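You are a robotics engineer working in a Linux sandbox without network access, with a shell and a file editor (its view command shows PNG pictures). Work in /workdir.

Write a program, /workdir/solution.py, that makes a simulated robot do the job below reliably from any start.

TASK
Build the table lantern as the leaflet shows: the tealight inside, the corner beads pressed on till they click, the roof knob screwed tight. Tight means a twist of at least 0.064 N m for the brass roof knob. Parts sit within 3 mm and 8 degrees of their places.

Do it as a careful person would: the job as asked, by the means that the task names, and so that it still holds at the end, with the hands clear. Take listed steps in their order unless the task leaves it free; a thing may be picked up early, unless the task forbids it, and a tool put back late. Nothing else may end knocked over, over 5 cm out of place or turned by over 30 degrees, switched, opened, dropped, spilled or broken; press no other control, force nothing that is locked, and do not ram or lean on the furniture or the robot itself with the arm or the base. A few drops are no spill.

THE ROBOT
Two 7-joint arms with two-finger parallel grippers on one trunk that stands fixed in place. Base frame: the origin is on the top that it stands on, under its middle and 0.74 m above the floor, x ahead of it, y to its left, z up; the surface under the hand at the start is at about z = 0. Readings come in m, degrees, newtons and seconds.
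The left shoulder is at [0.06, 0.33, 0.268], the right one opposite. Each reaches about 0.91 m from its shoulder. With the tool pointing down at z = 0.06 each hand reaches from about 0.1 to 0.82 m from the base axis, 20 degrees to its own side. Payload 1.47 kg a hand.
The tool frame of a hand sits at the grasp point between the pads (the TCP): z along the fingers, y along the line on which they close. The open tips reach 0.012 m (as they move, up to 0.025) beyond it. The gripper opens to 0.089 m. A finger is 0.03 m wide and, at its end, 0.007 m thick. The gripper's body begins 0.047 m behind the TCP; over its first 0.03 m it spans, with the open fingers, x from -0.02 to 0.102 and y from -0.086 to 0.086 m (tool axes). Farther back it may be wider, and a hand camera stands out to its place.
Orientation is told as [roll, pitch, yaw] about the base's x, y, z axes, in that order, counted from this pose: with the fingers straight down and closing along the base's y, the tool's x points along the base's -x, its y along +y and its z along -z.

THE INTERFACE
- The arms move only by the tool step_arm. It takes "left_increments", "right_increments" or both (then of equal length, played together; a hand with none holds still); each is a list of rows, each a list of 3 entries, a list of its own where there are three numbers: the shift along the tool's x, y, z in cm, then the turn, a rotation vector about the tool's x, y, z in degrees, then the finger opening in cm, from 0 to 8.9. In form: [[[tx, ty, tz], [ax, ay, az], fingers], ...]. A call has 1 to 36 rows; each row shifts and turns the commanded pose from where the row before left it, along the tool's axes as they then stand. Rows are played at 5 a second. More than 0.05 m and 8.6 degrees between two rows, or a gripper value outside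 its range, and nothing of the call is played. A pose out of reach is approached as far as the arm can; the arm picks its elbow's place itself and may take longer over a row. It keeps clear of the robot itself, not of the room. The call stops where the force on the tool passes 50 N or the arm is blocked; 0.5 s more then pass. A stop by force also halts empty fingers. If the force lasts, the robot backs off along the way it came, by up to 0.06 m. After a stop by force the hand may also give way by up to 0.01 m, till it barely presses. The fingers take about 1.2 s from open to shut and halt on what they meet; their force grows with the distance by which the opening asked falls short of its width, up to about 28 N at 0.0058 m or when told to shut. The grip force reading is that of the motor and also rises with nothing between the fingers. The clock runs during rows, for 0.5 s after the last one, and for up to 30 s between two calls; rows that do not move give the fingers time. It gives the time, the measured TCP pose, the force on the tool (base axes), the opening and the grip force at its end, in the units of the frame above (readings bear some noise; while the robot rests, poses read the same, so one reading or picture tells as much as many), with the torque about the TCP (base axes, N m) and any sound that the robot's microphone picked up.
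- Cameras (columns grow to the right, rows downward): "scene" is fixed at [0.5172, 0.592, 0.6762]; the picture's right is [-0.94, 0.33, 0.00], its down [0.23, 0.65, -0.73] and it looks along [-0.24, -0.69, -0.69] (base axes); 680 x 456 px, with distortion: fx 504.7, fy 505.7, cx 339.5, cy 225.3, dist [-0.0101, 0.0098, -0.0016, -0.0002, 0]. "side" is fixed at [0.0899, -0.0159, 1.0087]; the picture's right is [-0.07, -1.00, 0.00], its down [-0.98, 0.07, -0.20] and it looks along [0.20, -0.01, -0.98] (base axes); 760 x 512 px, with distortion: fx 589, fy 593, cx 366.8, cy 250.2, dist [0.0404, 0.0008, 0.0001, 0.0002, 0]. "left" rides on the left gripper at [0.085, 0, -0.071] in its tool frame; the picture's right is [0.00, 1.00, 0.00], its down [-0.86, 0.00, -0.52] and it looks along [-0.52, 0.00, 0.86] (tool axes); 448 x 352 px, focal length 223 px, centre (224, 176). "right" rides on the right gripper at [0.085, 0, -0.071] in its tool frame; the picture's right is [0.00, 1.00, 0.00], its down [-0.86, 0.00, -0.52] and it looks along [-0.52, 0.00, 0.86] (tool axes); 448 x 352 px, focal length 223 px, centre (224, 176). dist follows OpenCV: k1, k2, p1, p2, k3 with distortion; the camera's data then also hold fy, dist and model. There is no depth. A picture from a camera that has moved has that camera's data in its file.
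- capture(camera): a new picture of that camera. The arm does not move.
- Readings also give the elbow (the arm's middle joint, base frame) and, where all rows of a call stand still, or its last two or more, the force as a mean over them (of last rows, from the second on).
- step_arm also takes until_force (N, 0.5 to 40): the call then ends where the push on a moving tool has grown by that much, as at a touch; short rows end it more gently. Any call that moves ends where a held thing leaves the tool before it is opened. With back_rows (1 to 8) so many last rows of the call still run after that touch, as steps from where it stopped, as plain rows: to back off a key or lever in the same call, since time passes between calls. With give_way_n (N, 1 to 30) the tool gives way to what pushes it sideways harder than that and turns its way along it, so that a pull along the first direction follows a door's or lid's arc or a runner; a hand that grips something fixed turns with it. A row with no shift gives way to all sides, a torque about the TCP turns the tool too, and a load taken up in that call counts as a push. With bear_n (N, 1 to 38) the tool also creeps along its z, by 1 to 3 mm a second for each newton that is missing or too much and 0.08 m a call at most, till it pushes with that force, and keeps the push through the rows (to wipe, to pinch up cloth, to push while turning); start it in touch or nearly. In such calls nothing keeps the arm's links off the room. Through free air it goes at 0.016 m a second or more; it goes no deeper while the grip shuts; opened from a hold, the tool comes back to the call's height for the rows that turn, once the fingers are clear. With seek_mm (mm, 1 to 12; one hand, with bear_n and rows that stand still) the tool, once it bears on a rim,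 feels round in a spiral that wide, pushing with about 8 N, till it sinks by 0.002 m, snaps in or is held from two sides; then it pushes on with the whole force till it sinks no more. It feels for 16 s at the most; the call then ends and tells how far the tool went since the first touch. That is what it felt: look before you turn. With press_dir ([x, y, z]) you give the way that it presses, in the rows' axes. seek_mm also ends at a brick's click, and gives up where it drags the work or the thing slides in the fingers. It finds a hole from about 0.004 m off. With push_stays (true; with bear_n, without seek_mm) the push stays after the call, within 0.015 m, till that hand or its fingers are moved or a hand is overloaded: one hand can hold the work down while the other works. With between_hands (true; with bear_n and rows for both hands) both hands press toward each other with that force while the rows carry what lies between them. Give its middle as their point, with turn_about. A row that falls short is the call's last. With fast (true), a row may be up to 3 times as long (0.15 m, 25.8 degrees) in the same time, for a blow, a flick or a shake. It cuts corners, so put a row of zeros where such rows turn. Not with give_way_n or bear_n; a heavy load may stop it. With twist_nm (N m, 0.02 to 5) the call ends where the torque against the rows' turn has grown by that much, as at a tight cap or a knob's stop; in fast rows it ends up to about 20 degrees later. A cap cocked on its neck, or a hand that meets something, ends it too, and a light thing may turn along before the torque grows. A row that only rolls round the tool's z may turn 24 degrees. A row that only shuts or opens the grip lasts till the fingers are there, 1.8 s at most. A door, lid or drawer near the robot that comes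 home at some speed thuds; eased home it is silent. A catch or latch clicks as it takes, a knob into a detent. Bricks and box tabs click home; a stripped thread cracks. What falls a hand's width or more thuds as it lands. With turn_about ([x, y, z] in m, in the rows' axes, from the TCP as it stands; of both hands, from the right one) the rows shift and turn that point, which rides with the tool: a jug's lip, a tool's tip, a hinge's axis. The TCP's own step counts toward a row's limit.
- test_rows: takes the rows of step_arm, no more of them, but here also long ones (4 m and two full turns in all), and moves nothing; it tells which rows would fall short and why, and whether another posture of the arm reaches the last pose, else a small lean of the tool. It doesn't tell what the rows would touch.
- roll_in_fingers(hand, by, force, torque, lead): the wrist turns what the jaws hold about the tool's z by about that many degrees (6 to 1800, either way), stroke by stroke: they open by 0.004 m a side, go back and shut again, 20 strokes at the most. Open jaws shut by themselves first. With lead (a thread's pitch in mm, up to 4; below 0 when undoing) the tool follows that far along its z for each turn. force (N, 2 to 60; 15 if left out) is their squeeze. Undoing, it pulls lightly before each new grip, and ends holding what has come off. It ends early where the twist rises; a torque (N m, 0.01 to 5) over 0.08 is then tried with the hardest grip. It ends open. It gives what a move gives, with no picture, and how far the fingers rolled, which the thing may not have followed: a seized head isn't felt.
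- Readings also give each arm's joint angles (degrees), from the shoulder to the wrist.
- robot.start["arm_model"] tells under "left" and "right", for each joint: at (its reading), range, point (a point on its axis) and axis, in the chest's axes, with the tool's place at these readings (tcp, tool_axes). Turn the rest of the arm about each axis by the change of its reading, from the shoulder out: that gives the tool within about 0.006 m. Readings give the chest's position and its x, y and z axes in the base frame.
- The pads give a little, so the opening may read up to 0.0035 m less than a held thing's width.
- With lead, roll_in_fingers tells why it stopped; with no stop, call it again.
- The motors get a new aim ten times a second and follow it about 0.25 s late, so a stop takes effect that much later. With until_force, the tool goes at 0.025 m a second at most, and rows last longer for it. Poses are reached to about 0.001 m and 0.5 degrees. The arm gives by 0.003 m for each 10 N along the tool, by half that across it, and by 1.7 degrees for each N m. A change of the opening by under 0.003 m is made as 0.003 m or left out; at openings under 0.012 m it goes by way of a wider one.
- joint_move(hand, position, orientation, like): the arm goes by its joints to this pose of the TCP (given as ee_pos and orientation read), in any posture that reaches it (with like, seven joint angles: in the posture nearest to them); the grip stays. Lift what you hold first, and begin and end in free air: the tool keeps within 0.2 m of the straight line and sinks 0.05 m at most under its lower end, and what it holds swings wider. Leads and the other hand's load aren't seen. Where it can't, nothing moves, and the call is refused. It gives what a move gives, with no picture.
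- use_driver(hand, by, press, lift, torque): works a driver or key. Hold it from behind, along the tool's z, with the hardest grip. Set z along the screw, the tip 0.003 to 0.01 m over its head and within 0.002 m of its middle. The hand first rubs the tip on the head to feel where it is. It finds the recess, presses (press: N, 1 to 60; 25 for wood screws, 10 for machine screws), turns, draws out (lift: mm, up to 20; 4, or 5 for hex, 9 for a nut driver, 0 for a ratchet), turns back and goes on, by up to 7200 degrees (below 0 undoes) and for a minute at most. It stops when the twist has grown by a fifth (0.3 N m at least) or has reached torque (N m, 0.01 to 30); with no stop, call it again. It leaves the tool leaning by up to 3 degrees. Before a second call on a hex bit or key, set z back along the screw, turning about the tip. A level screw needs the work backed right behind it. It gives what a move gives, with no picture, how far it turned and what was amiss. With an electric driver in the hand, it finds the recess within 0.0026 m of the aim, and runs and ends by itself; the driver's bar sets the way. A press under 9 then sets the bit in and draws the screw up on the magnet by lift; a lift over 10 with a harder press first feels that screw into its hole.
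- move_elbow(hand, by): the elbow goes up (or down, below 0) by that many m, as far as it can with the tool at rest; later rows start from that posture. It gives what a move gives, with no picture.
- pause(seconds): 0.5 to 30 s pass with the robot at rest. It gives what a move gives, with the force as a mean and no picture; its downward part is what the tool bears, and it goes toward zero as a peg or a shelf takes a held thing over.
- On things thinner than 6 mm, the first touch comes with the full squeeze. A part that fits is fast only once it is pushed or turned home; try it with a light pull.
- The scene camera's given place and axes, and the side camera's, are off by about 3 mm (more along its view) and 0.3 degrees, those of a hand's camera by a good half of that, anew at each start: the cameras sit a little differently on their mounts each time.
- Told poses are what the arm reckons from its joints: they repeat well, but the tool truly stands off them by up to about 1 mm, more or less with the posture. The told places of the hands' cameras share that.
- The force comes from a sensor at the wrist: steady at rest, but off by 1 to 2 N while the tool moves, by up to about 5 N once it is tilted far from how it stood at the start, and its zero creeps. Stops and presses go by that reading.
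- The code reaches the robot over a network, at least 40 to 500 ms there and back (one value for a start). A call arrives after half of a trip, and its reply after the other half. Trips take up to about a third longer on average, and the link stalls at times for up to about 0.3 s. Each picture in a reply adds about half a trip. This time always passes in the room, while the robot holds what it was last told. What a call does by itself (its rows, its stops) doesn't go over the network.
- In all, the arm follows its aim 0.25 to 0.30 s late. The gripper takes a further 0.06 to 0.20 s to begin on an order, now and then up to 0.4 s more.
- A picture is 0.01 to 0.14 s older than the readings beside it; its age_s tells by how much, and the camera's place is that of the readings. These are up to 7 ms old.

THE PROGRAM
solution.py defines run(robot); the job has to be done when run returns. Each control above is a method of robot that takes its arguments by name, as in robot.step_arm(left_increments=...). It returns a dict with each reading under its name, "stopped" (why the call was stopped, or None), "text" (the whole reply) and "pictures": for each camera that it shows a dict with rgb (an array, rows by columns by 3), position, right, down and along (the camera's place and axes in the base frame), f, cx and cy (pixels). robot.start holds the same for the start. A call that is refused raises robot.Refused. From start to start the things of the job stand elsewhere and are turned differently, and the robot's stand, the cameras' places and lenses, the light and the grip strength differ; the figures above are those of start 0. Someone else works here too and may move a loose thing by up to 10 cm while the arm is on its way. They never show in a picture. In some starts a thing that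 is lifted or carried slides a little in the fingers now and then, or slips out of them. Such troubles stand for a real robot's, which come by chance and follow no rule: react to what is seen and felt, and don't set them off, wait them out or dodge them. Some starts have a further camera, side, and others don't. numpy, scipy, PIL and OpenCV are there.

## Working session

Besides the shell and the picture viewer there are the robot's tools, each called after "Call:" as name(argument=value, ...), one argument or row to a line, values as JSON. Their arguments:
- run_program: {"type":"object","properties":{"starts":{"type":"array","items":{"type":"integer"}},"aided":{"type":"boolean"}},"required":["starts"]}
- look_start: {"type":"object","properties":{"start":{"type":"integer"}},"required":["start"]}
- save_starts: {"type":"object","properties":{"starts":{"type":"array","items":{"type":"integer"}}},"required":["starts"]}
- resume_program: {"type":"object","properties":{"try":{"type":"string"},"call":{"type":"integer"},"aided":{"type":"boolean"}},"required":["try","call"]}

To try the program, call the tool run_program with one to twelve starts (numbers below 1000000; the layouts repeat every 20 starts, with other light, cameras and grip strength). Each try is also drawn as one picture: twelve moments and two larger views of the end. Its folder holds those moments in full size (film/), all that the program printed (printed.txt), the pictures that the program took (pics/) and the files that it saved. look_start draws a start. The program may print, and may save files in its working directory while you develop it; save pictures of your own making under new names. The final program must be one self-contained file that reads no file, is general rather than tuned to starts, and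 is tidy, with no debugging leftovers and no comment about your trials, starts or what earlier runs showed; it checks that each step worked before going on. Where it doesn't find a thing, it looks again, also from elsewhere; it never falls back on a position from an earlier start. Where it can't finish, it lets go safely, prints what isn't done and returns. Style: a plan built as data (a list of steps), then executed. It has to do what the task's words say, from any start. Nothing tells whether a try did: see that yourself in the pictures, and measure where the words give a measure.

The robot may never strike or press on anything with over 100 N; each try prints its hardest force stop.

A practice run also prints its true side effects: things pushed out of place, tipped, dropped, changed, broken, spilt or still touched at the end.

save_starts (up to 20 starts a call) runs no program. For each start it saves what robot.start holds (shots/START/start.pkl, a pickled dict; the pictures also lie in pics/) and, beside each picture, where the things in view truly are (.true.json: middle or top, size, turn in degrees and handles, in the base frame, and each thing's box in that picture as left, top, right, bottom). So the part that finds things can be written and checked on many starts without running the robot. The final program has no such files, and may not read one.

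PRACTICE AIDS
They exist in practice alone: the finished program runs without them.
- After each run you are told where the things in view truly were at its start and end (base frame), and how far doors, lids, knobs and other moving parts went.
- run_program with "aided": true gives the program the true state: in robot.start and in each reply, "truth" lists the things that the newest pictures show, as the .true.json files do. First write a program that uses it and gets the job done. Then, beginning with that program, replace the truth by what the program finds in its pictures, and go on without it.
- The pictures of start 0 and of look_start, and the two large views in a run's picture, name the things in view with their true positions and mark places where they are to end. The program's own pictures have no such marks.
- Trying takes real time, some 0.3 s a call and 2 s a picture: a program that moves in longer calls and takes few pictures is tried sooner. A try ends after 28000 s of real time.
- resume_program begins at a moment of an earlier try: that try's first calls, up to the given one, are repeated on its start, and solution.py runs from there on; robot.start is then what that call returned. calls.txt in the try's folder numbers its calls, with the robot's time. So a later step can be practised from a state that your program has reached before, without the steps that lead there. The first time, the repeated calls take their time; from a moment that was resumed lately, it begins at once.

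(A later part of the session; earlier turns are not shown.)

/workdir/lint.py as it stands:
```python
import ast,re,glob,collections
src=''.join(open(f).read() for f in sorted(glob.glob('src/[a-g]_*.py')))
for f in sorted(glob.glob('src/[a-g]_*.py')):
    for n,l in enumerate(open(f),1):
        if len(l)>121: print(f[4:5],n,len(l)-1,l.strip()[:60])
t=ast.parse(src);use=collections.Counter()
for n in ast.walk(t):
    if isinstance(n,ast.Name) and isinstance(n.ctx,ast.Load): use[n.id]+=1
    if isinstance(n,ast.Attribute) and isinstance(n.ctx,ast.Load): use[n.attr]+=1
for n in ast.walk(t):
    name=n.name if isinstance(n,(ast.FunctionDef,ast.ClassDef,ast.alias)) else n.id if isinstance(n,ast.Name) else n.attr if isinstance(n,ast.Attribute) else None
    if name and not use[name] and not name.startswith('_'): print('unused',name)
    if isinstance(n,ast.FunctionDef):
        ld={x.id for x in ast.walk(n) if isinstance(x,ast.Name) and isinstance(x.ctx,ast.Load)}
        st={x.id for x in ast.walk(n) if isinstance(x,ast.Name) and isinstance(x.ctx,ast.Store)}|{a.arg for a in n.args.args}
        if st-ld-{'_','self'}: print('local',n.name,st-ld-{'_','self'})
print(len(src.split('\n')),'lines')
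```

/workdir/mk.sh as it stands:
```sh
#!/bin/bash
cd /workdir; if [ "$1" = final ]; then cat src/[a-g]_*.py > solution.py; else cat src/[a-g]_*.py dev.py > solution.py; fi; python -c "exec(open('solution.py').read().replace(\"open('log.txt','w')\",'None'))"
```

View /workdir/v/a.png

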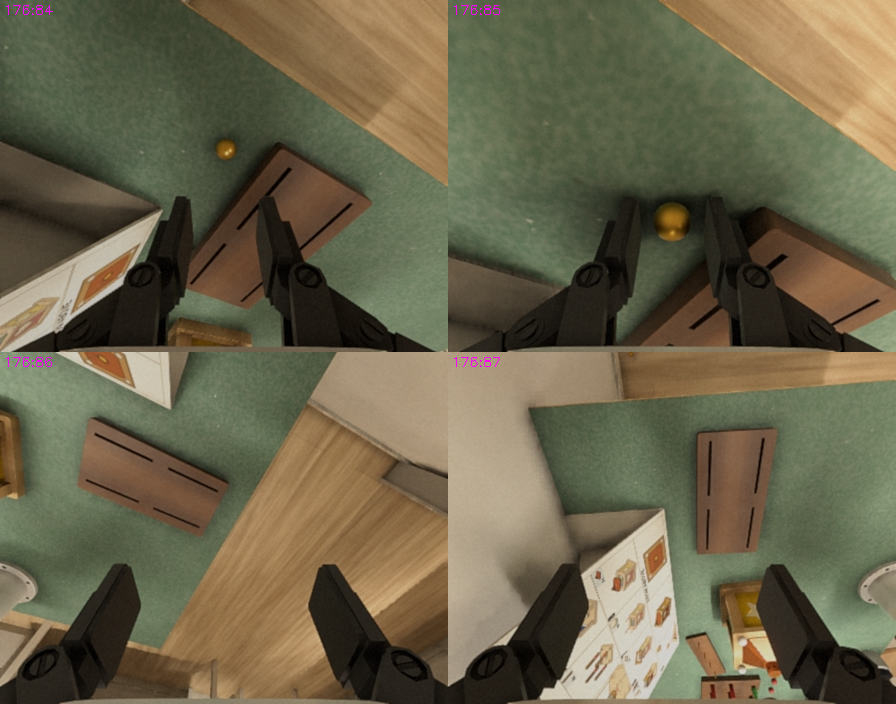

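```bash
cd /workdir; cat src/a_base.py src/b_hand.py | sed -n 24,400p
```

```text
class Missing(Trouble):
    """A part is not where it was."""

    def __init__(self, part):
        super().__init__(f"the {part.kind.name} is not where it was")
        self.part = part


class Crowded(Trouble):
    """No hand can get at any of some parts."""

    def __init__(self, parts):
        super().__init__(f"the {parts[0].kind.name} is out of reach")
        self.parts = parts


class GiveUp(Trouble):
    """Trying again will not help."""


def vec(*values):
    return np.array(values, float)


def norm(v):
    return float(np.linalg.norm(v))


def least(options):
    """The option whose first entry, its cost, is the least."""
    return min(options, key=lambda option: option[0])


def lattice(xs, ys, zs):
    return np.stack(np.meshgrid(xs, ys, zs), -1).reshape(-1, 3).astype(float)


def rot(turn):
    """The rotation matrix of a rotation vector."""
    return cv2.Rodrigues(np.radians(np.asarray(turn, float)))[0]


def turn_of(R):
    """The rotation vector of a rotation matrix that turns by less than half a turn."""
    sine = vec(R[2, 1] - R[1, 2], R[0, 2] - R[2, 0], R[1, 0] - R[0, 1]) / 2
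    return sine / max(norm(sine), 1e-12) * np.degrees(np.arctan2(norm(sine), (np.trace(R) - 1) / 2))


def rz(angle):
    c, s = np.cos(np.radians(angle)), np.sin(np.radians(angle))
    return np.array([[c, -s, 0], [s, c, 0], [0, 0, 1]])


def heading(v):
    return float(np.degrees(np.arctan2(v[1], v[0])))


def wrap(angle, period=360):
    return (angle + period / 2) % period - period / 2


class Pose:
    """A place p and axes R; a @ b chains two poses."""

    def __init__(self, p=(0, 0, 0), R=None):
        self.p = np.array(p, float)
        self.R = np.eye(3) if R is None else R

    def __matmul__(self, other):
        return Pose(self.at(other.p), self.R @ other.R)

    def at(self, points):
        return np.asarray(points, float) @ self.R.T + self.p

    def inverse(self):
        return Pose(-self.R.T @ self.p, self.R.T)

    def shifted(self, by):
        return Pose(self.p + by, self.R)

    def at_height(self, z):
        return Pose((self.p[0], self.p[1], z), self.R)

    def nudged(self, six):
        """Shifted along and turned about its own axes."""
        return self @ Pose(six[:3], rot(six[3:]))

    def near(self, other, shift, turn):
        cosine = (np.trace(self.R.T @ other.R) - 1) / 2
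        return norm(self.p - other.p) <= shift and cosine >= np.cos(np.radians(turn))

    @property
    def yaw(self):
        return heading(self.R[:, 1]) - 90

    @property
    def lean(self):
        return np.degrees(np.arccos(np.clip(self.R[2, 2], -1, 1)))


def upright(x, y, z=0.0, yaw=0.0):
    return Pose((x, y, z), rz(yaw))


def tool_down(x, y, z, yaw):
    return Pose((x, y, z), rz(yaw) @ TOOL_DOWN)


# A solid is an array of boxes; each box is its middle, its three axes and its half sizes.

def box(xs, ys, zs):
    ends = np.array([xs, ys, zs], float)
    return np.vstack([ends.mean(1), np.eye(3), abs(ends[:, 1] - ends[:, 0]) / 2])[None]


def column(radius, zs):
    slab = box((-.97 * radius, .97 * radius), (-.45 * radius, .45 * radius), zs)
    return around(slab, 4, 45)


def placed(rows, pose):
    """Boxes or edges taken to a pose: the first row is a point, all but the last are directions."""
    rows = rows.copy()
    rows[:, :-1] = rows[:, :-1] @ pose.R.T
    rows[:, 0] += pose.p
    return rows


def around(rows, count=4, step=90):
    return np.concatenate([placed(rows, upright(0, 0, 0, step * k)) for k in range(count)])


def points_in(block, steps):
    return block[0] + (steps * block[4]) @ block[1:4]


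def corners(block):
    return points_in(block, lattice((-1, 1), (-1, 1), (-1, 1)))


def heights(solid):
    """How low and how high each box reaches."""
    reach = (abs(solid[:, 1:4, 2]) * solid[:, 4]).sum(1)
    return solid[:, 0, 2] - reach, solid[:, 0, 2] + reach


def gap(solid, other):
    """The gap between two solids, below zero where they overlap."""
    a, b = np.broadcast_arrays(solid[:, None], other[None])
    ways = np.cross(a[:, :, 1:4, None], b[:, :, None, 1:4]).reshape(*a.shape[:2], 9, 3)
    ways = np.concatenate([a[:, :, 1:4], b[:, :, 1:4], ways], 2)
    length = np.linalg.norm(ways, axis=3)
    apart = abs(ways @ (b - a)[:, :, 0, :, None])
    for c in (a, b):
        apart -= abs(ways @ c[:, :, 1:4].swapaxes(2, 3)) @ c[:, :, 4, :, None]
    return np.where(length > .01, apart[..., 0] / np.maximum(length, .01), -np.inf).max(2).min(initial=np.inf)


def grown(solid, by):
    solid = solid.copy()
    solid[:, 4] += by
    return solid


def inside(points, solid):
    local = np.einsum("bij,pbj->pbi", solid[:, 1:4], points[:, None] - solid[:, 0])
    return (abs(local) < solid[:, 4]).all(2).any(1)


def hidden(points, eye, solid):
    """Which points the solid hides from the eye."""
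    axes, half = solid[:, 1:4], solid[:, 4]
    start = np.einsum("bij,bj->bi", axes, eye - solid[:, 0])
    way = np.einsum("bij,pj->pbi", axes, points - eye) + 1e-9
    a, b = (-half - start) / way, (half - start) / way
    enter, leave = np.minimum(a, b).max(2), np.maximum(a, b).min(2)
    short_of_point = 1 - 3 / np.linalg.norm(points - eye, axis=1)[:, None]
    return ((enter < leave) & (leave > 0) & (enter < short_of_point)).any(1)


# ---------------------------------------------------------------- the hands

OPEN, PAD, CAMERA = 88.9, 18.0, vec(85, 0, -71)
ROW_SHIFT, ROW_TURN, MOST_ROWS = 48.0, 8.3, 36
SCATTER, TRUST = vec(.7, .7, .7, .4, .4, .4), vec(.25, .25, .25, .08, .08, .08)
SHOULDER_Z, TOOL_LENGTH, WRIST_OFFSET, SPAN = 268.0, 247.0, 76.0, (114.0, 641.0)


def tilt_of(tool):
    return 180 - tool.lean


def tip_reach(opening):
    """How far the finger tips reach beyond the TCP; they swing forward as they close."""
    return np.sqrt(55.0 ** 2 - ((opening - 18) / 2) ** 2) - 30


def fingers(opening):
    tip, half = tip_reach(opening), opening / 2
    return around(np.concatenate([box((-16, 16), (half, half + 7.5), (tip - 22, tip)),
                                  box((-16, 16), (half, half + 14), (tip - 42, tip - 22)),
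                                  box((-18, 18), (max(half - 8, .7 * half), half + 28), (tip - 58, tip - 42)),
                                  box((-18, 18), (.6 * half, .25 * opening + 65), (-85, tip - 58))]), 2, 180)


def gripper(opening):
    """The gripper with its camera as a solid in the tool's frame."""
    return np.concatenate([fingers(opening),
                           box((-24, 24), (-52, 52), (-85, -47)),
                           box((-36, 36), (-55, 55), (-130, -85)),
                           box((-45, 45), (-55, 55), (-300, -130)),
                           box((-62, -35), (-18, 18), (-122, -80)),
                           box((68, 103), (-20, 20), (-110, -58))])


@functools.cache
def hull(opening):
    """Points just outside the gripper's corners."""
    return np.concatenate([corners(block) for block in grown(gripper(opening), (6, 7, 2))])


class Hand:
    """One arm with its gripper and camera. Its aim is the pose that was last commanded."""

    def __init__(self, robot, side):
        self.robot, self.side = robot, side
        self.sign = 1 if side == "left" else -1
        self.shoulder = vec(60, 330 * self.sign, SHOULDER_Z)
        self.mount, self.heard, self.held = np.zeros(6), "", None
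        self.barred = []    # poses that have turned out to be beyond it
        self.dazzled = np.median(robot.start["pictures"][side]["rgb"][..., 1]) > 225    # its camera is overexposed
        self.read(robot.start)
        self.aim, self.grip = self.pose, min(self.width, OPEN)

    def read(self, reply):
        roll, pitch, yaw = reply[self.side + "_orientation"]
        self.pose = Pose(1000 * np.array(reply[self.side + "_ee_pos"]),
                         rz(yaw) @ rot((0, pitch, 0)) @ rot((roll, 0, 0)) @ TOOL_DOWN)
        self.width = 1000 * reply[self.side + "_width"]
        self.twist = reply[self.side + "_ft_torque"][2]
        self.joints = reply[self.side + "_joint angles"]
        self.elbow = 1000 * np.array(reply[self.side + "_elbow"])
        self.heard += str(reply.get("heard", ""))
        self.reply = reply

    def wrist(self, pose):
        """The angle of the last joint at a pose, with the elbow straight up."""
        return wrap(self.sign * (pose.yaw - heading(pose.p - self.shoulder)) - 180)

    def over(self, place, height, wrist, radii=(220, 600)):
        """The tool pointing down over a place, or as near as is comfortable, with the last joint at an angle."""
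        out = place - self.shoulder
        yaw = heading(out) + self.sign * (wrist + 180)
        return self.from_polar(np.clip(norm(out[:2]), *radii), heading(out), 0, yaw, 0, 0, 0).at_height(height)

    def margin(self, pose):
        """How far a pose lies within the arm's reach."""
        axis = pose.R[:, 2]
        out = pose.p - TOOL_LENGTH * axis - self.shoulder
        across = out - axis * (out @ axis)
        span = norm(out - WRIST_OFFSET * across / norm(across))
        beside_shoulder = norm((pose.p - 200 * axis - self.shoulder)[:2])
        return min(span - SPAN[0], SPAN[1] - span, beside_shoulder - 172)

    def polar(self, pose, wrist):
        """A pose as numbers that blend into a path round the shoulder, short of the wrist's stop."""
        out = pose.p - self.shoulder
        yaw = heading(out) + self.sign * (wrist + 180)
        return np.r_[norm(out[:2]), heading(out), out[2], yaw, turn_of(rz(-yaw) @ pose.R @ TOOL_DOWN)]

    def from_polar(self, radius, bearing, height, yaw, *tilt):
        return Pose(self.shoulder + rz(bearing) @ (radius, 0, height), rz(yaw) @ rot(tilt) @ TOOL_DOWN)

    def path(self, way, shift=ROW_SHIFT):
        """The poses, one to a row, that lead from the aim through those of a way."""
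        wrist = self.joints[6] + wrap(self.wrist(self.aim) - self.joints[6])
        a, poses = self.polar(self.aim, wrist), []
        for pose in way:
            turn = wrap(self.wrist(pose) - wrist)
            wrist = wrist + turn if abs(turn) < 20 else self.wrist(pose)
            b = self.polar(pose, wrist)
            length = norm((b - a)[:3] * (1, np.radians(max(a[0], b[0])), 1))
            count = int(np.ceil(max(1, length / shift, (abs(b[3] - a[3]) + norm((b - a)[4:])) / ROW_TURN)))
            poses += [self.from_polar(*c) for c in np.linspace(a, b, count + 1)[1:]]
            a = b
        return poses

    def rows(self, poses):
        steps = [a.inverse() @ b for a, b in zip([self.aim] + poses, poses)]
        return [[(step.p / 10).tolist(), np.round(turn_of(step.R), 6).tolist(), self.grip / 10] for step in steps]

    def reaches(self, way):
        poses = self.path(way)
        rows = self.rows(poses[::-1 - len(poses) // MOST_ROWS][::-1])
        return "every row is in reach" in self.robot.test_rows(**{self.side + "_increments": rows})["text"]

    def move(self, *way, grip=None, shift=ROW_SHIFT, rest=0, **options):
        """Goes through the poses; gives why the arm stopped early, or None."""
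        self.grip = self.grip if grip is None else float(np.clip(grip, 0, OPEN))
        poses = self.path(way or [self.aim], shift)
        poses += poses[-1:] * rest
        if "until_force" in options:    # a tilted tool feels its own weight as it moves
            options["until_force"] += tilt_of(self.aim) / 6
        rows, stopped = self.rows(poses), None
        while rows and not stopped:
            self.read(self.robot.step_arm(**{self.side + "_increments": rows[:MOST_ROWS]}, **options))
            rows, stopped = rows[MOST_ROWS:], self.reply["stopped"]
        aim = poses[-1]
        if stopped:
            aim = min(self.path(way or [self.aim], .3), key=lambda pose: norm(pose.p - self.pose.p))
        if aim.near(self.pose, 10, 10):
            miss = aim.inverse() @ self.pose
            miss = np.r_[miss.p, turn_of(miss.R)]
            self.aim = aim.nudged(miss - np.clip(miss, -SCATTER, SCATTER) * (1 - TRUST * bool(way)))
        else:
            self.aim = self.pose
        return stopped

    def do(self, control, **arguments):
        """Uses one of the robot's own controls on this hand; gives why it stopped."""
        self.read(getattr(self.robot, control)(hand=self.side, **arguments))
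        self.aim = self.pose
        return self.reply["stopped"]

    def look(self):
        return View(self, self.robot.capture(camera=self.side)["pictures"][self.side])
```

```bash
cd /workdir && ./mk.sh final && python lint.py && cp solution.py final_b.py && grep -n "open(\|pickle\|truth\|import \|print(" solution.py; grep -n "#" solution.py | grep -v "# ---" ; awk 'length>120' solution.py | wc -l; grep -n -i "start [0-9]\|trial\|earlier run\|debug\|TODO" solution.py
```

```text
local frame_edges {'eye'}
unused run
unused numpy
local take_stock {'step'}
local calibrate {'step'}
local stand_back {'step'}
1973 lines
5:import contextlib
6:import copy
7:import functools
8:import itertools
9:from collections.abc import Callable
10:from dataclasses import dataclass, replace
12:import cv2
13:import numpy as np
14:from scipy.spatial.transform import Rotation
1958:            print(f"{step.name}: {error}")
1969:            print("Not done: " + "; ".join(step.name for step in PLAN[number:]))
1972:    print("The lantern is built.")
134:# A solid is an array of boxes; each box is its middle, its three axes and its half sizes.
255:        self.barred = []    # poses that have turned out to be beyond it
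256:        self.dazzled = np.median(robot.start["pictures"][side]["rgb"][..., 1]) > 225    # its camera is overexposed
327:        if "until_force" in options:    # a tilted tool feels its own weight as it moves
356:# An edge sample is a point, its direction with the thing's inside to the left, and a tint:
357:# the mix of red, green and blue in which the inside is the brighter. A mix that sums to 0 is a hue, in light or shade.
420:# Hue, saturation and brightness, once the table's felt has set the white balance.
590:# A part's frame lies in the middle of its underside, with z up.
600:    tips: tuple            # where the finger tips go
601:    width: float           # what they meet there
603:    play: float            # how far the part can slide before it falls
604:    turns: tuple = (0,)    # the turns of the tool that will do
606:    inset: float = 0       # how much deeper than usual a tilted tool reaches
607:    under: float = 0       # how much deeper the tips go where there is room under the part
617:    grip: Grip = None      # the grip in which it is fitted
618:    spares: tuple = ()     # the grips in which it can be picked up when it has fallen over
619:    symmetry: float = 0    # the least turn that leaves it the same; 0 for a round part
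620:    rest: float = 0        # how high it stands when it is laid out
621:    turns: range = range(1)    # the turns at which it is looked for
622:    stances: tuple = ((0, 0, 0),)   # turns that only a close look tells apart
623:    alike: tuple = ((0, 0, 0),)     # turns about its middle that keep its rough shape
624:    motif: tuple = None    # a point of its motif that is plain when the part is upside down
625:    lean: float = .3       # how far it may lean where it stands
626:    swing: float = 2       # how much of a swing between the pads a picture can tell
627:    sunk: float = -1       # how deep it stands in its rack
628:    vivid: bool = False    # its tint stands out against anything, not just against the felt
629:    radius: float = 0      # of a ball, which stands on a flat that has the hole in it
763:# The posts come in a row on a dark board.
775:# The panels come in the slots of a second board, and the frame on the two rails of a third.
781:# The leaflet leans away from its lower edge; no hand can get behind it.
794:    hole: np.ndarray = None    # the way that a ball's hole faces, unless it is underneath
808:    taken: Pose = None    # its pose when the fingers shut on it
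809:    ready: bool = True    # it is held so that it can be fitted
810:    troubles: int = 0     # how often its step has gone wrong since it was taken
1091:RAILS = 1.3    # the gap between finger tips that roll a ball, in its radii
1273:GIVE = .7    # how far the arm and the pads yield to a gentle touch
0
932:        trial = places + 14 * steps[:, :3], Rotation.from_rotvec(.6 * steps[:, 3:]).as_matrix() @ turns
933:        gain = score(*trial) - scores
934:        for now, then in zip((places, turns, scores), (*trial, scores + gain)):
1249:    trial, options = copy.copy(bench), [(np.inf, None)]
1257:            trial.lantern = bench.lantern.shifted(distance * way)
1258:            cramped = (sum(max(0, 270 - norm((trial.lantern.p - hand.shoulder)[:2])) for hand in hands)
1259:                       + sum(3 * max(0, 30 - gap(part.solid, placed(BASE.solid, trial.lantern)))
1261:            cost = cramped + .4 * distance + seat_effort(trial, hands, parts[0].kind, seat, parts[0])
1263:                options.append((cost + min(best_relay(trial, hands, part)[0] for part in parts), distance * way))
```

Call:
run_program(
  starts=[178,179,180,181,182,183,184,185,186,187,188,189],
)

```text
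start 178: the program ran to its end; ended at 1091 s after 502 calls; force stops 0; side effects: none; picture: runs/052_start178/film.png
truly, at the start (base frame, m): lantern base middle [0.269, 0.016, 0.066], turned 93.0 degrees; brass tealight dish middle [0.099, -0.048, 0.007], turned -36.0 degrees; tealight middle [0.263, -0.169, 0.009], turned -148.0 degrees; grooved post middle [0.475, 0.32, 0.062], turned 78.0 degrees; grooved post middle [0.464, 0.267, 0.062], turned 168.0 degrees; grooved post middle [0.453, 0.214, 0.062], turned 78.0 degrees; grooved post middle [0.442, 0.162, 0.062], turned 168.0 degrees; red window panel middle [0.465, -0.173, 0.052], turned -85.0 degrees; yellow window panel middle [0.396, -0.296, 0.052], turned -85.0 degrees; green window panel middle [0.475, -0.288, 0.052], turned -85.0 degrees; blue window panel middle [0.385, -0.18, 0.052], turned -85.0 degrees; square frame middle [0.293, 0.206, 0.019], turned -78.0 degrees; copper roof middle [0.279, -0.336, 0.029], turned 35.0 degrees; white corner bead middle [0.474, 0.057, 0.008], turned 148.0 degrees; white corner bead middle [0.244, -0.101, 0.008], turned -172.0 degrees; white corner bead middle [0.598, -0.258, 0.008], turned 20.0 degrees
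truly, at the end (base frame, m): lantern base middle [0.271, 0.016, 0.066], turned 92.0 degrees; brass tealight dish middle [0.272, 0.016, 0.021], turned -35.0 degrees; tealight middle [0.272, 0.016, 0.026], turned -116.0 degrees; grooved post middle [0.32, 0.068, 0.064], turned -179.0 degrees; grooved post middle [0.22, 0.065, 0.064], turned -88.0 degrees; grooved post middle [0.323, -0.032, 0.064], turned 91.0 degrees; grooved post middle [0.223, -0.035, 0.064], turned 1.0 degrees; red window panel middle [0.222, 0.015, 0.066], turned -88.0 degrees; yellow window panel middle [0.273, -0.033, 0.066], turned 2.0 degrees; green window panel middle [0.321, 0.018, 0.066], turned -88.0 degrees; blue window panel middle [0.27, 0.067, 0.066], turned 2.0 degrees; square frame middle [0.271, 0.017, 0.119], turned -88.0 degrees; copper roof middle [0.271, 0.017, 0.145], turned 91.0 degrees; white corner bead middle [0.223, -0.035, 0.131], turned 149.0 degrees; white corner bead middle [0.323, -0.032, 0.131], turned -123.0 degrees; white corner bead middle [0.32, 0.068, 0.131], turned 55.0 degrees
The lantern is built.

start 179: the program ran to its end; ended at 1204 s after 567 calls; force stops 0; side effects: none; picture: runs/052_start179/film.png
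truly, at the start (base frame, m): lantern base middle [0.335, 0.005, 0.066], turned -174.0 degrees; brass tealight dish middle [0.152, -0.101, 0.007], turned 120.0 degrees; tealight middle [0.344, -0.182, 0.009], turned 112.0 degrees; grooved post middle [0.464, 0.265, 0.062], turned 89.0 degrees; grooved post middle [0.463, 0.211, 0.062], turned 179.0 degrees; grooved post middle [0.462, 0.157, 0.062], turned 89.0 degrees; grooved post middle [0.461, 0.103, 0.062], turned 179.0 degrees; red window panel middle [0.494, -0.157, 0.052], turned -90.0 degrees; yellow window panel middle [0.414, -0.273, 0.052], turned -90.0 degrees; green window panel middle [0.494, -0.273, 0.052], turned -90.0 degrees; blue window panel middle [0.414, -0.157, 0.052], turned -90.0 degrees; square frame middle [0.238, 0.232, 0.019], turned -119.0 degrees; copper roof middle [0.197, -0.216, 0.029], turned -143.0 degrees; white corner bead middle [0.182, 0.108, 0.008], turned 89.0 degrees; white corner bead middle [0.397, 0.135, 0.008], turned -86.0 degrees; white corner bead middle [0.355, -0.326, 0.008], turned -41.0 degrees
truly, at the end (base frame, m): lantern base middle [0.34, 0.005, 0.066], turned -173.0 degrees; brass tealight dish middle [0.34, 0.005, 0.021], turned 128.0 degrees; tealight middle [0.339, 0.005, 0.026], turned 119.0 degrees; grooved post middle [0.384, 0.061, 0.064], turned -173.0 degrees; grooved post middle [0.284, 0.049, 0.064], turned -82.0 degrees; grooved post middle [0.296, -0.05, 0.064], turned 5.0 degrees; grooved post middle [0.396, -0.038, 0.064], turned 97.0 degrees; red window panel middle [0.29, -0.001, 0.066], turned 97.0 degrees; yellow window panel middle [0.346, -0.044, 0.066], turned -173.0 degrees; green window panel middle [0.39, 0.011, 0.066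], turned -83.0 degrees; blue window panel middle [0.334, 0.055, 0.066], turned 7.0 degrees; square frame middle [0.34, 0.006, 0.119], turned -173.0 degrees; copper roof middle [0.34, 0.006, 0.145], turned -84.0 degrees; white corner bead middle [0.383, 0.061, 0.131], turned 75.0 degrees; white corner bead middle [0.395, -0.038, 0.131], turned -106.0 degrees; white corner bead middle [0.284, 0.049, 0.131], turned 13.0 degrees
The lantern is built.

start 180: the program ran to its end; ended at 1147 s after 573 calls; force stops 0; side effects: none; picture: runs/052_start180/film.png
truly, at the start (base frame, m): lantern base middle [0.319, 0.032, 0.066], turned -86.0 degrees; brass tealight dish middle [0.204, -0.095, 0.007], turned -164.0 degrees; tealight middle [0.352, -0.096, 0.009], turned 9.0 degrees; grooved post middle [0.478, 0.272, 0.062], turned 95.0 degrees; grooved post middle [0.483, 0.219, 0.062], turned -175.0 degrees; grooved post middle [0.487, 0.165, 0.062], turned 95.0 degrees; grooved post middle [0.492, 0.111, 0.062], turned -175.0 degrees; red window panel middle [0.494, -0.157, 0.052], turned -90.0 degrees; yellow window panel middle [0.414, -0.273, 0.052], turned -90.0 degrees; green window panel middle [0.494, -0.273, 0.052], turned -90.0 degrees; blue window panel middle [0.414, -0.157, 0.052], turned -90.0 degrees; square frame middle [0.31, 0.222, 0.019], turned -84.0 degrees; copper roof middle [0.226, -0.233, 0.029], turned 30.0 degrees; white corner bead middle [0.499, 0.033, 0.008], turned 75.0 degrees; white corner bead middle [0.447, -0.049, 0.008], turned -39.0 degrees; white corner bead middle [0.189, 0.039, 0.008], turned 111.0 degrees
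truly, at the end (base frame, m): lantern base middle [0.324, 0.034, 0.066], turned -89.0 degrees; brass tealight dish middle [0.324, 0.035, 0.021], turned -162.0 degrees; tealight middle [0.324, 0.035, 0.026], turned -19.0 degrees; grooved post middle [0.373, 0.086, 0.064], turned -179.0 degrees; grooved post middle [0.272, 0.083, 0.064], turned -89.0 degrees; grooved post middle [0.275, -0.017, 0.064], turned 1.0 degrees; grooved post middle [0.375, -0.014, 0.064], turned 91.0 degrees; red window panel middle [0.273, 0.033, 0.066], turned 92.0 degrees; yellow window panel middle [0.325, -0.015, 0.066], turned -178.0 degrees; green window panel middle [0.374, 0.036, 0.066], turned -88.0 degrees; blue window panel middle [0.322, 0.084, 0.066], turned 1.0 degrees; square frame middle [0.324, 0.034, 0.119], turned -89.0 degrees; copper roof middle [0.324, 0.035, 0.145], turned 0.0 degrees; white corner bead middle [0.273, 0.083, 0.131], turned 113.0 degrees; white corner bead middle [0.275, -0.017, 0.131], turned -6.0 degrees; white corner bead middle [0.373, 0.086, 0.131], turned 113.0 degrees
The lantern is built.

start 181: the program ran to its end; ended at 1042 s after 530 calls; force stops 0; side effects: none; picture: runs/052_start181/film.png
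truly, at the start (base frame, m): lantern base middle [0.331, 0.036, 0.066], turned -100.0 degrees; brass tealight dish middle [0.316, -0.155, 0.007], turned 72.0 degrees; tealight middle [0.089, -0.012, 0.009], turned 70.0 degrees; grooved post middle [0.474, 0.263, 0.062], turned 89.0 degrees; grooved post middle [0.474, 0.209, 0.062], turned 179.0 degrees; grooved post middle [0.473, 0.155, 0.062], turned 89.0 degrees; grooved post middle [0.473, 0.101, 0.062], turned 179.0 degrees; red window panel middle [0.494, -0.157, 0.052], turned -90.0 degrees; yellow window panel middle [0.414, -0.273, 0.052], turned -90.0 degrees; green window panel middle [0.494, -0.273, 0.052], turned -90.0 degrees; blue window panel middle [0.414, -0.157, 0.052], turned -90.0 degrees; square frame middle [0.296, 0.237, 0.019], turned -83.0 degrees; copper roof middle [0.255, -0.255, 0.029], turned 9.0 degrees; white corner bead middle [0.403, 0.203, 0.008], turned 38.0 degrees; white corner bead middle [0.272, -0.073, 0.008], turned -171.0 degrees; white corner bead middle [0.346, -0.097, 0.008], turned 172.0 degrees
truly, at the end (base frame, m): lantern base middle [0.337, 0.035, 0.066], turned -101.0 degrees; brass tealight dish middle [0.337, 0.035, 0.021], turned 92.0 degrees; tealight middle [0.337, 0.035, 0.026], turned 59.0 degrees; grooved post middle [0.396, 0.075, 0.064], turned 168.0 degrees; grooved post middle [0.298, 0.095, 0.064], turned -102.0 degrees; grooved post middle [0.278, -0.004, 0.064], turned -13.0 degrees; grooved post middle [0.376, -0.024, 0.064], turned 78.0 degrees; red window panel middle [0.288, 0.046, 0.066], turned -101.0 degrees; yellow window panel middle [0.327, -0.013, 0.066], turned -11.0 degrees; green window panel middle [0.386, 0.026, 0.066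], turned -101.0 degrees; blue window panel middle [0.347, 0.084, 0.066], turned -11.0 degrees; square frame middle [0.337, 0.036, 0.119], turned -101.0 degrees; copper roof middle [0.337, 0.036, 0.145], turned 78.0 degrees; white corner bead middle [0.396, 0.074, 0.131], turned 57.0 degrees; white corner bead middle [0.298, 0.094, 0.131], turned -154.0 degrees; white corner bead middle [0.278, -0.004, 0.131], turned -167.0 degrees
The lantern is built.

start 182: the program ran to its end; ended at 597 s after 349 calls; force stops 0; side effects: none; picture: runs/052_start182/film.png
truly, at the start (base frame, m): lantern base middle [0.344, -0.007, 0.066], turned -6.0 degrees; brass tealight dish middle [0.105, -0.195, 0.007], turned 109.0 degrees; tealight middle [0.337, -0.367, 0.009], turned -35.0 degrees; grooved post middle [0.479, 0.246, 0.062], turned 86.0 degrees; grooved post middle [0.475, 0.192, 0.062], turned 176.0 degrees; grooved post middle [0.472, 0.138, 0.062], turned 86.0 degrees; grooved post middle [0.468, 0.084, 0.062], turned 176.0 degrees; red window panel middle [0.494, -0.157, 0.052], turned -90.0 degrees; yellow window panel middle [0.414, -0.273, 0.052], turned -90.0 degrees; green window panel middle [0.494, -0.273, 0.052], turned -90.0 degrees; blue window panel middle [0.414, -0.157, 0.052], turned -90.0 degrees; square frame middle [0.207, 0.2, 0.019], turned -67.0 degrees; copper roof middle [0.629, -0.289, 0.029], turned -92.0 degrees; white corner bead middle [0.569, 0.34, 0.008], turned -61.0 degrees; white corner bead middle [0.481, -0.056, 0.008], turned -101.0 degrees; white corner bead middle [0.242, -0.131, 0.008], turned -113.0 degrees
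truly, at the end (base frame, m): lantern base middle [0.345, -0.007, 0.066], turned -6.0 degrees; brass tealight dish middle [0.345, -0.006, 0.021], turned -51.0 degrees; tealight middle [0.345, -0.006, 0.026], turned -40.0 degrees; grooved post middle [0.399, 0.039, 0.064], turned 174.0 degrees; grooved post middle [0.271, 0.135, 0.024], turned -105.0 degrees; grooved post middle [0.472, 0.138, 0.062], turned 86.0 degrees; grooved post middle [0.468, 0.084, 0.062], turned 176.0 degrees; red window panel middle [0.494, -0.157, 0.052], turned -90.0 degrees; yellow window panel middle [0.414, -0.273, 0.052], turned -90.0 degrees; green window panel middle [0.494, -0.273, 0.052], turned -90.0 degrees; blue window panel middle [0.414, -0.157, 0.052], turned -90.0 degrees; square frame middle [0.207, 0.201, 0.019], turned -67.0 degrees; copper roof middle [0.629, -0.289, 0.029], turned -92.0 degrees; white corner bead middle [0.569, 0.34, 0.008], turned -61.0 degrees; white corner bead middle [0.481, -0.056, 0.008], turned -101.0 degrees; white corner bead middle [0.242, -0.131, 0.008], turned -113.0 degrees
dish into the base: stopped in row 16 (right hand): the arm was blocked (arm near the robot's body); the commanded pose is now the measured one
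dish into the base: the dish has left the fingers
post 2 onto its rod: the post has left the fingers
post 2 onto its rod: the post is nowhere to be seen
Not done: post 2 onto its rod; post 3 onto its rod; post 4 onto its rod; blue panel between its posts; green panel between its posts; yellow panel between its posts; red panel between its posts; frame onto the rods; bead 1 pressed on till it clicks; bead 2 pressed on till it clicks; bead 3 pressed on till it clicks; bead 4 pressed on till it clicks; roof onto the frame; knob screwed tight; hands clear

start 183: the program ran to its end; ended at 1087 s after 525 calls; force stops 0; side effects: none; picture: runs/052_start183/film.png
truly, at the start (base frame, m): lantern base middle [0.347, -0.103, 0.066], turned -91.0 degrees; brass tealight dish middle [0.21, -0.205, 0.007], turned -144.0 degrees; tealight middle [0.311, -0.247, 0.009], turned 57.0 degrees; grooved post middle [0.481, 0.18, 0.062], turned 84.0 degrees; grooved post middle [0.475, 0.126, 0.062], turned 174.0 degrees; grooved post middle [0.47, 0.072, 0.062], turned 84.0 degrees; grooved post middle [0.464, 0.018, 0.062], turned 174.0 degrees; red window panel middle [0.476, -0.3, 0.052], turned -90.0 degrees; yellow window panel middle [0.396, -0.415, 0.052], turned -90.0 degrees; green window panel middle [0.476, -0.416, 0.052], turned -90.0 degrees; blue window panel middle [0.397, -0.299, 0.052], turned -90.0 degrees; square frame middle [0.237, 0.081, 0.019], turned -63.0 degrees; copper roof middle [0.177, -0.458, 0.029], turned 5.0 degrees; white corner bead middle [0.502, -0.035, 0.008], turned 78.0 degrees; white corner bead middle [0.23, -0.064, 0.008], turned -104.0 degrees; white corner bead middle [0.594, -0.388, 0.008], turned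 -37.0 degrees
truly, at the end (base frame, m): lantern base middle [0.349, -0.099, 0.066], turned -92.0 degrees; brass tealight dish middle [0.349, -0.099, 0.021], turned -174.0 degrees; tealight middle [0.35, -0.1, 0.026], turned 30.0 degrees; grooved post middle [0.297, -0.147, 0.064], turned -3.0 degrees; grooved post middle [0.401, -0.051, 0.064], turned 177.0 degrees; grooved post middle [0.397, -0.151, 0.064], turned 88.0 degrees; grooved post middle [0.301, -0.047, 0.064], turned -92.0 degrees; red window panel middle [0.299, -0.097, 0.066], turned 88.0 degrees; yellow window panel middle [0.347, -0.149, 0.066], turned -2.0 degrees; green window panel middle [0.399, -0.101, 0.066], turned -92.0 degrees; blue window panel middle [0.351, -0.049, 0.066], turned 178.0 degrees; square frame middle [0.349, -0.099, 0.119], turned -92.0 degrees; copper roof middle [0.349, -0.099, 0.145], turned 87.0 degrees; white corner bead middle [0.297, -0.147, 0.131], turned 79.0 degrees; white corner bead middle [0.301, -0.047, 0.131], turned -98.0 degrees; white corner bead middle [0.401, -0.051, 0.131], turned 37.0 degrees
The lantern is built.

start 184: the program ran to its end; ended at 1314 s after 682 calls; force stops 0; side effects: none; picture: runs/052_start184/film.png
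truly, at the start (base frame, m): lantern base middle [0.253, -0.306, 0.066], turned 95.0 degrees; brass tealight dish middle [0.446, -0.616, 0.007], turned -101.0 degrees; tealight middle [0.251, -0.502, 0.009], turned -35.0 degrees; grooved post middle [0.469, -0.004, 0.062], turned 92.0 degrees; grooved post middle [0.471, -0.057, 0.062], turned -178.0 degrees; grooved post middle [0.473, -0.111, 0.062], turned 92.0 degrees; grooved post middle [0.475, -0.165, 0.062], turned -178.0 degrees; red window panel middle [0.494, -0.397, 0.052], turned -88.0 degrees; yellow window panel middle [0.419, -0.516, 0.052], turned -88.0 degrees; green window panel middle [0.498, -0.513, 0.052], turned -88.0 degrees; blue window panel middle [0.414, -0.4, 0.052], turned -88.0 degrees; square frame middle [0.294, -0.053, 0.019], turned -103.0 degrees; copper roof middle [0.138, -0.507, 0.029], turned 83.0 degrees; white corner bead middle [0.431, -0.242, 0.008], turned -151.0 degrees; white corner bead middle [0.36, -0.469, 0.008], turned 142.0 degrees; white corner bead middle [0.387, -0.269, 0.008], turned -5.0 degrees
truly, at the end (base frame, m): lantern base middle [0.28, -0.271, 0.066], turned 95.0 degrees; brass tealight dish middle [0.28, -0.272, 0.021], turned -99.0 degrees; tealight middle [0.28, -0.272, 0.026], turned 30.0 degrees; grooved post middle [0.326, -0.217, 0.064], turned -175.0 degrees; grooved post middle [0.226, -0.226, 0.064], turned -84.0 degrees; grooved post middle [0.235, -0.326, 0.064], turned 4.0 degrees; grooved post middle [0.335, -0.317, 0.064], turned 94.0 degrees; red window panel middle [0.231, -0.275, 0.066], turned -85.0 degrees; yellow window panel middle [0.285, -0.321, 0.066], turned -175.0 degrees; green window panel middle [0.33, -0.267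, 0.066], turned -85.0 degrees; blue window panel middle [0.276, -0.221, 0.066], turned 5.0 degrees; square frame middle [0.281, -0.271, 0.119], turned -175.0 degrees; copper roof middle [0.281, -0.271, 0.145], turned -175.0 degrees; white corner bead middle [0.235, -0.325, 0.131], turned 94.0 degrees; white corner bead middle [0.226, -0.226, 0.131], turned 178.0 degrees; white corner bead middle [0.334, -0.317, 0.131], turned -1.0 degrees
red panel between its posts: the red panel is out of reach
red panel between its posts: the red panel has to be turned or taken anew
red panel between its posts: the red panel is not where it was
The lantern is built.

start 185: the program ran to its end; ended at 1189 s after 572 calls; force stops 0; side effects: none; picture: runs/052_start185/film.png
truly, at the start (base frame, m): lantern base middle [0.359, 0.003, 0.066], turned -77.0 degrees; brass tealight dish middle [0.184, -0.058, 0.007], turned 141.0 degrees; tealight middle [0.481, 0.035, 0.009], turned -103.0 degrees; grooved post middle [0.463, 0.298, 0.062], turned 94.0 degrees; grooved post middle [0.467, 0.245, 0.062], turned -176.0 degrees; grooved post middle [0.471, 0.191, 0.062], turned 94.0 degrees; grooved post middle [0.475, 0.137, 0.062], turned -176.0 degrees; red window panel middle [0.474, -0.182, 0.052], turned -86.0 degrees; yellow window panel middle [0.403, -0.303, 0.052], turned -86.0 degrees; green window panel middle [0.483, -0.298, 0.052], turned -86.0 degrees; blue window panel middle [0.394, -0.188, 0.052], turned -86.0 degrees; square frame middle [0.33, 0.223, 0.019], turned -77.0 degrees; copper roof middle [0.221, -0.333, 0.029], turned -120.0 degrees; white corner bead middle [0.308, 0.34, 0.008], turned 159.0 degrees; white corner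 bead middle [0.496, -0.032, 0.008], turned -86.0 degrees; white corner bead middle [0.173, 0.186, 0.008], turned -52.0 degrees
truly, at the end (base frame, m): lantern base middle [0.367, 0.004, 0.066], turned -76.0 degrees; brass tealight dish middle [0.367, 0.004, 0.021], turned 180.0 degrees; tealight middle [0.367, 0.005, 0.026], turned -60.0 degrees; grooved post middle [0.306, 0.04, 0.064], turned -76.0 degrees; grooved post middle [0.331, -0.057, 0.064], turned 13.0 degrees; grooved post middle [0.428, -0.032, 0.064], turned 104.0 degrees; grooved post middle [0.403, 0.065, 0.064], turned -166.0 degrees; red window panel middle [0.319, -0.008, 0.066], turned -76.0 degrees; yellow window panel middle [0.38, -0.044, 0.066], turned -166.0 degrees; green window panel middle [0.416, 0.016, 0.066], turned -76.0 degrees; blue window panel middle [0.355, 0.052, 0.066], turned 14.0 degrees; square frame middle [0.368, 0.004, 0.119], turned -76.0 degrees; copper roof middle [0.368, 0.004, 0.145], turned -77.0 degrees; white corner bead middle [0.306, 0.04, 0.131], turned 154.0 degrees; white corner bead middle [0.428, -0.032, 0.131], turned -146.0 degrees; white corner bead middle [0.331, -0.057, 0.131], turned -67.0 degrees
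The lantern is built.

start 186: the program ran to its end; ended at 1071 s after 494 calls; force stops 0; side effects: none; picture: runs/052_start186/film.png
truly, at the start (base frame, m): lantern base middle [0.347, 0.01, 0.066], turned -90.0 degrees; brass tealight dish middle [0.289, -0.122, 0.007], turned 71.0 degrees; tealight middle [0.499, 0.001, 0.009], turned -69.0 degrees; grooved post middle [0.476, 0.275, 0.062], turned 89.0 degrees; grooved post middle [0.475, 0.221, 0.062], turned 179.0 degrees; grooved post middle [0.475, 0.167, 0.062], turned 89.0 degrees; grooved post middle [0.474, 0.113, 0.062], turned 179.0 degrees; red window panel middle [0.494, -0.157, 0.052], turned -90.0 degrees; yellow window panel middle [0.414, -0.273, 0.052], turned -90.0 degrees; green window panel middle [0.494, -0.273, 0.052], turned -90.0 degrees; blue window panel middle [0.414, -0.157, 0.052], turned -90.0 degrees; square frame middle [0.194, 0.196, 0.019], turned -123.0 degrees; copper roof middle [0.222, -0.327, 0.029], turned -44.0 degrees; white corner bead middle [0.367, -0.119, 0.008], turned 101.0 degrees; white corner bead middle [0.447, -0.061, 0.008], turned 6.0 degrees; white corner bead middle [0.147, -0.053, 0.008], turned -157.0 degrees
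truly, at the end (base frame, m): lantern base middle [0.355, 0.009, 0.066], turned -90.0 degrees; brass tealight dish middle [0.355, 0.009, 0.021], turned 135.0 degrees; tealight middle [0.355, 0.009, 0.026], turned 21.0 degrees; grooved post middle [0.405, 0.059, 0.064], turned -180.0 degrees; grooved post middle [0.305, 0.059, 0.064], turned -90.0 degrees; grooved post middle [0.306, -0.041, 0.064], turned 0.0 degrees; grooved post middle [0.406, -0.041, 0.064], turned 90.0 degrees; red window panel middle [0.306, 0.009, 0.066], turned 90.0 degrees; yellow window panel middle [0.355, -0.041, 0.066], turned 180.0 degrees; blue window panel middle [0.355, 0.059, 0.066], turned 0.0 degrees; square frame middle [0.356, 0.009, 0.119], turned 180.0 degrees; copper roof middle [0.356, 0.009, 0.145], turned -1.0 degrees; white corner bead middle [0.305, -0.041, 0.131], turned -177.0 degrees; white corner bead middle [0.405, -0.041, 0.131], turned -5.0 degrees; white corner bead middle [0.405, 0.059, 0.131], turned -158.0 degrees; white corner bead middle [0.305, 0.059, 0.131], turned 24.0 degrees
The lantern is built.

start 187: the program ran to its end; ended at 1098 s after 558 calls; force stops 0; side effects: none; picture: runs/052_start187/film.png
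truly, at the start (base frame, m): lantern base middle [0.35, 0.041, 0.066], turned -92.0 degrees; brass tealight dish middle [0.322, -0.075, 0.007], turned 163.0 degrees; tealight middle [0.221, -0.043, 0.009], turned -161.0 degrees; grooved post middle [0.445, 0.323, 0.062], turned 95.0 degrees; grooved post middle [0.451, 0.27, 0.062], turned -175.0 degrees; grooved post middle [0.456, 0.216, 0.062], turned 95.0 degrees; grooved post middle [0.461, 0.162, 0.062], turned -175.0 degrees; red window panel middle [0.494, -0.157, 0.052], turned -90.0 degrees; yellow window panel middle [0.414, -0.273, 0.052], turned -90.0 degrees; green window panel middle [0.494, -0.273, 0.052], turned -90.0 degrees; blue window panel middle [0.414, -0.157, 0.052], turned -90.0 degrees; square frame middle [0.319, 0.216, 0.019], turned -86.0 degrees; copper roof middle [0.292, -0.311, 0.029], turned -114.0 degrees; white corner bead middle [0.173, 0.143, 0.008], turned -147.0 degrees; white corner bead middle [0.502, 0.025, 0.008], turned 17.0 degrees; white corner bead middle [0.459, -0.017, 0.008], turned -37.0 degrees
truly, at the end (base frame, m): lantern base middle [0.351, 0.038, 0.066], turned -95.0 degrees; brass tealight dish middle [0.352, 0.038, 0.021], turned 100.0 degrees; tealight middle [0.352, 0.038, 0.026], turned -135.0 degrees; grooved post middle [0.397, -0.016, 0.064], turned 84.0 degrees; grooved post middle [0.405, 0.084, 0.064], turned 174.0 degrees; grooved post middle [0.306, 0.093, 0.064], turned -96.0 degrees; grooved post middle [0.297, -0.008, 0.064], turned -5.0 degrees; red window panel middle [0.301, 0.042, 0.066], turned 85.0 degrees; yellow window panel middle [0.347, -0.011, 0.066], turned 176.0 degrees; green window panel middle [0.401, 0.034, 0.066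], turned -95.0 degrees; blue window panel middle [0.356, 0.088, 0.066], turned -5.0 degrees; square frame middle [0.352, 0.039, 0.119], turned -95.0 degrees; copper roof middle [0.352, 0.039, 0.145], turned -95.0 degrees; white corner bead middle [0.306, 0.092, 0.131], turned -151.0 degrees; white corner bead middle [0.297, -0.007, 0.131], turned 12.0 degrees; white corner bead middle [0.397, -0.016, 0.131], turned -44.0 degrees
The lantern is built.

start 188: the program ran to its end; ended at 1055 s after 537 calls; force stops 0; side effects: none; picture: runs/052_start188/film.png
truly, at the start (base frame, m): lantern base middle [0.386, -0.193, 0.066], turned 91.0 degrees; brass tealight dish middle [0.219, -0.165, 0.007], turned -31.0 degrees; tealight middle [0.348, -0.441, 0.009], turned -6.0 degrees; grooved post middle [0.474, 0.099, 0.062], turned 88.0 degrees; grooved post middle [0.472, 0.045, 0.062], turned 178.0 degrees; grooved post middle [0.471, -0.009, 0.062], turned 88.0 degrees; grooved post middle [0.469, -0.063, 0.062], turned 178.0 degrees; red window panel middle [0.494, -0.357, 0.052], turned -90.0 degrees; yellow window panel middle [0.414, -0.473, 0.052], turned -90.0 degrees; green window panel middle [0.494, -0.473, 0.052], turned -90.0 degrees; blue window panel middle [0.414, -0.357, 0.052], turned -90.0 degrees; square frame middle [0.261, -0.012, 0.019], turned -89.0 degrees; copper roof middle [0.161, -0.486, 0.029], turned -77.0 degrees; white corner bead middle [0.261, -0.354, 0.008], turned -65.0 degrees; white corner bead middle [0.489, -0.201, 0.008], turned -74.0 degrees; white corner bead middle [0.376, 0.052, 0.008], turned 148.0 degrees
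truly, at the end (base frame, m): lantern base middle [0.35, -0.182, 0.066], turned 88.0 degrees; tealight middle [0.35, -0.182, 0.026], turned 52.0 degrees; grooved post middle [0.401, -0.134, 0.064], turned 178.0 degrees; grooved post middle [0.302, -0.13, 0.064], turned -92.0 degrees; grooved post middle [0.297, -0.23, 0.064], turned -2.0 degrees; grooved post middle [0.398, -0.234, 0.064], turned 88.0 degrees; red window panel middle [0.3, -0.18, 0.066], turned -92.0 degrees; yellow window panel middle [0.348, -0.232, 0.066], turned -2.0 degrees; green window panel middle [0.399, -0.184, 0.066], turned -92.0 degrees; blue window panel middle [0.351, -0.132, 0.066], turned -2.0 degrees; square frame middle [0.35, -0.182, 0.119], turned -92.0 degrees; copper roof middle [0.35, -0.182, 0.145], turned -3.0 degrees; white corner bead middle [0.302, -0.13, 0.131], turned -23.0 degrees; white corner bead middle [0.398, -0.234, 0.131], turned -76.0 degrees; white corner bead middle [0.401, -0.134, 0.131], turned 123.0 degrees; white corner bead middle [0.298, -0.23, 0.131], turned -70.0 degrees
bead 4 pressed on till it clicks: the bead is out of reach
The lantern is built.

start 189: the program ran to its end; ended at 1104 s after 560 calls; force stops 0; side effects: none; picture: runs/052_start189/film.png
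truly, at the start (base frame, m): lantern base middle [0.232, -0.019, 0.066], turned 80.0 degrees; brass tealight dish middle [0.183, -0.314, 0.007], turned -14.0 degrees; tealight middle [0.091, -0.157, 0.009], turned 148.0 degrees; grooved post middle [0.384, 0.232, 0.062], turned 96.0 degrees; grooved post middle [0.39, 0.178, 0.062], turned -174.0 degrees; grooved post middle [0.395, 0.125, 0.062], turned 96.0 degrees; grooved post middle [0.401, 0.071, 0.062], turned -174.0 degrees; red window panel middle [0.45, -0.232, 0.052], turned -91.0 degrees; yellow window panel middle [0.367, -0.346, 0.052], turned -91.0 degrees; green window panel middle [0.447, -0.348, 0.052], turned -91.0 degrees; blue window panel middle [0.37, -0.23, 0.052], turned -91.0 degrees; square frame middle [0.206, 0.178, 0.019], turned -60.0 degrees; copper roof middle [0.247, -0.43, 0.029], turned 56.0 degrees; white corner bead middle [0.247, -0.144, 0.008], turned -67.0 degrees; white corner bead middle [0.551, -0.318, 0.008], turned 173.0 degrees; white corner bead middle [0.28, -0.199, 0.008], turned -102.0 degrees
truly, at the end (base frame, m): lantern base middle [0.233, -0.019, 0.066], turned 78.0 degrees; brass tealight dish middle [0.232, -0.019, 0.021], turned 34.0 degrees; tealight middle [0.232, -0.018, 0.026], turned -161.0 degrees; grooved post middle [0.271, -0.078, 0.064], turned 78.0 degrees; grooved post middle [0.194, 0.041, 0.064], turned -101.0 degrees; grooved post middle [0.173, -0.058, 0.064], turned -12.0 degrees; grooved post middle [0.292, 0.02, 0.064], turned 168.0 degrees; red window panel middle [0.184, -0.009, 0.066], turned -102.0 degrees; yellow window panel middle [0.222, -0.068, 0.066], turned -12.0 degrees; green window panel middle [0.281, -0.029,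 0.066], turned 78.0 degrees; blue window panel middle [0.243, 0.03, 0.066], turned -12.0 degrees; square frame middle [0.233, -0.018, 0.119], turned -102.0 degrees; copper roof middle [0.233, -0.018, 0.145], turned 168.0 degrees; white corner bead middle [0.271, -0.078, 0.131], turned -20.0 degrees; white corner bead middle [0.173, -0.058, 0.131], turned -138.0 degrees; white corner bead middle [0.292, 0.02, 0.131], turned -81.0 degrees
The lantern is built.
```

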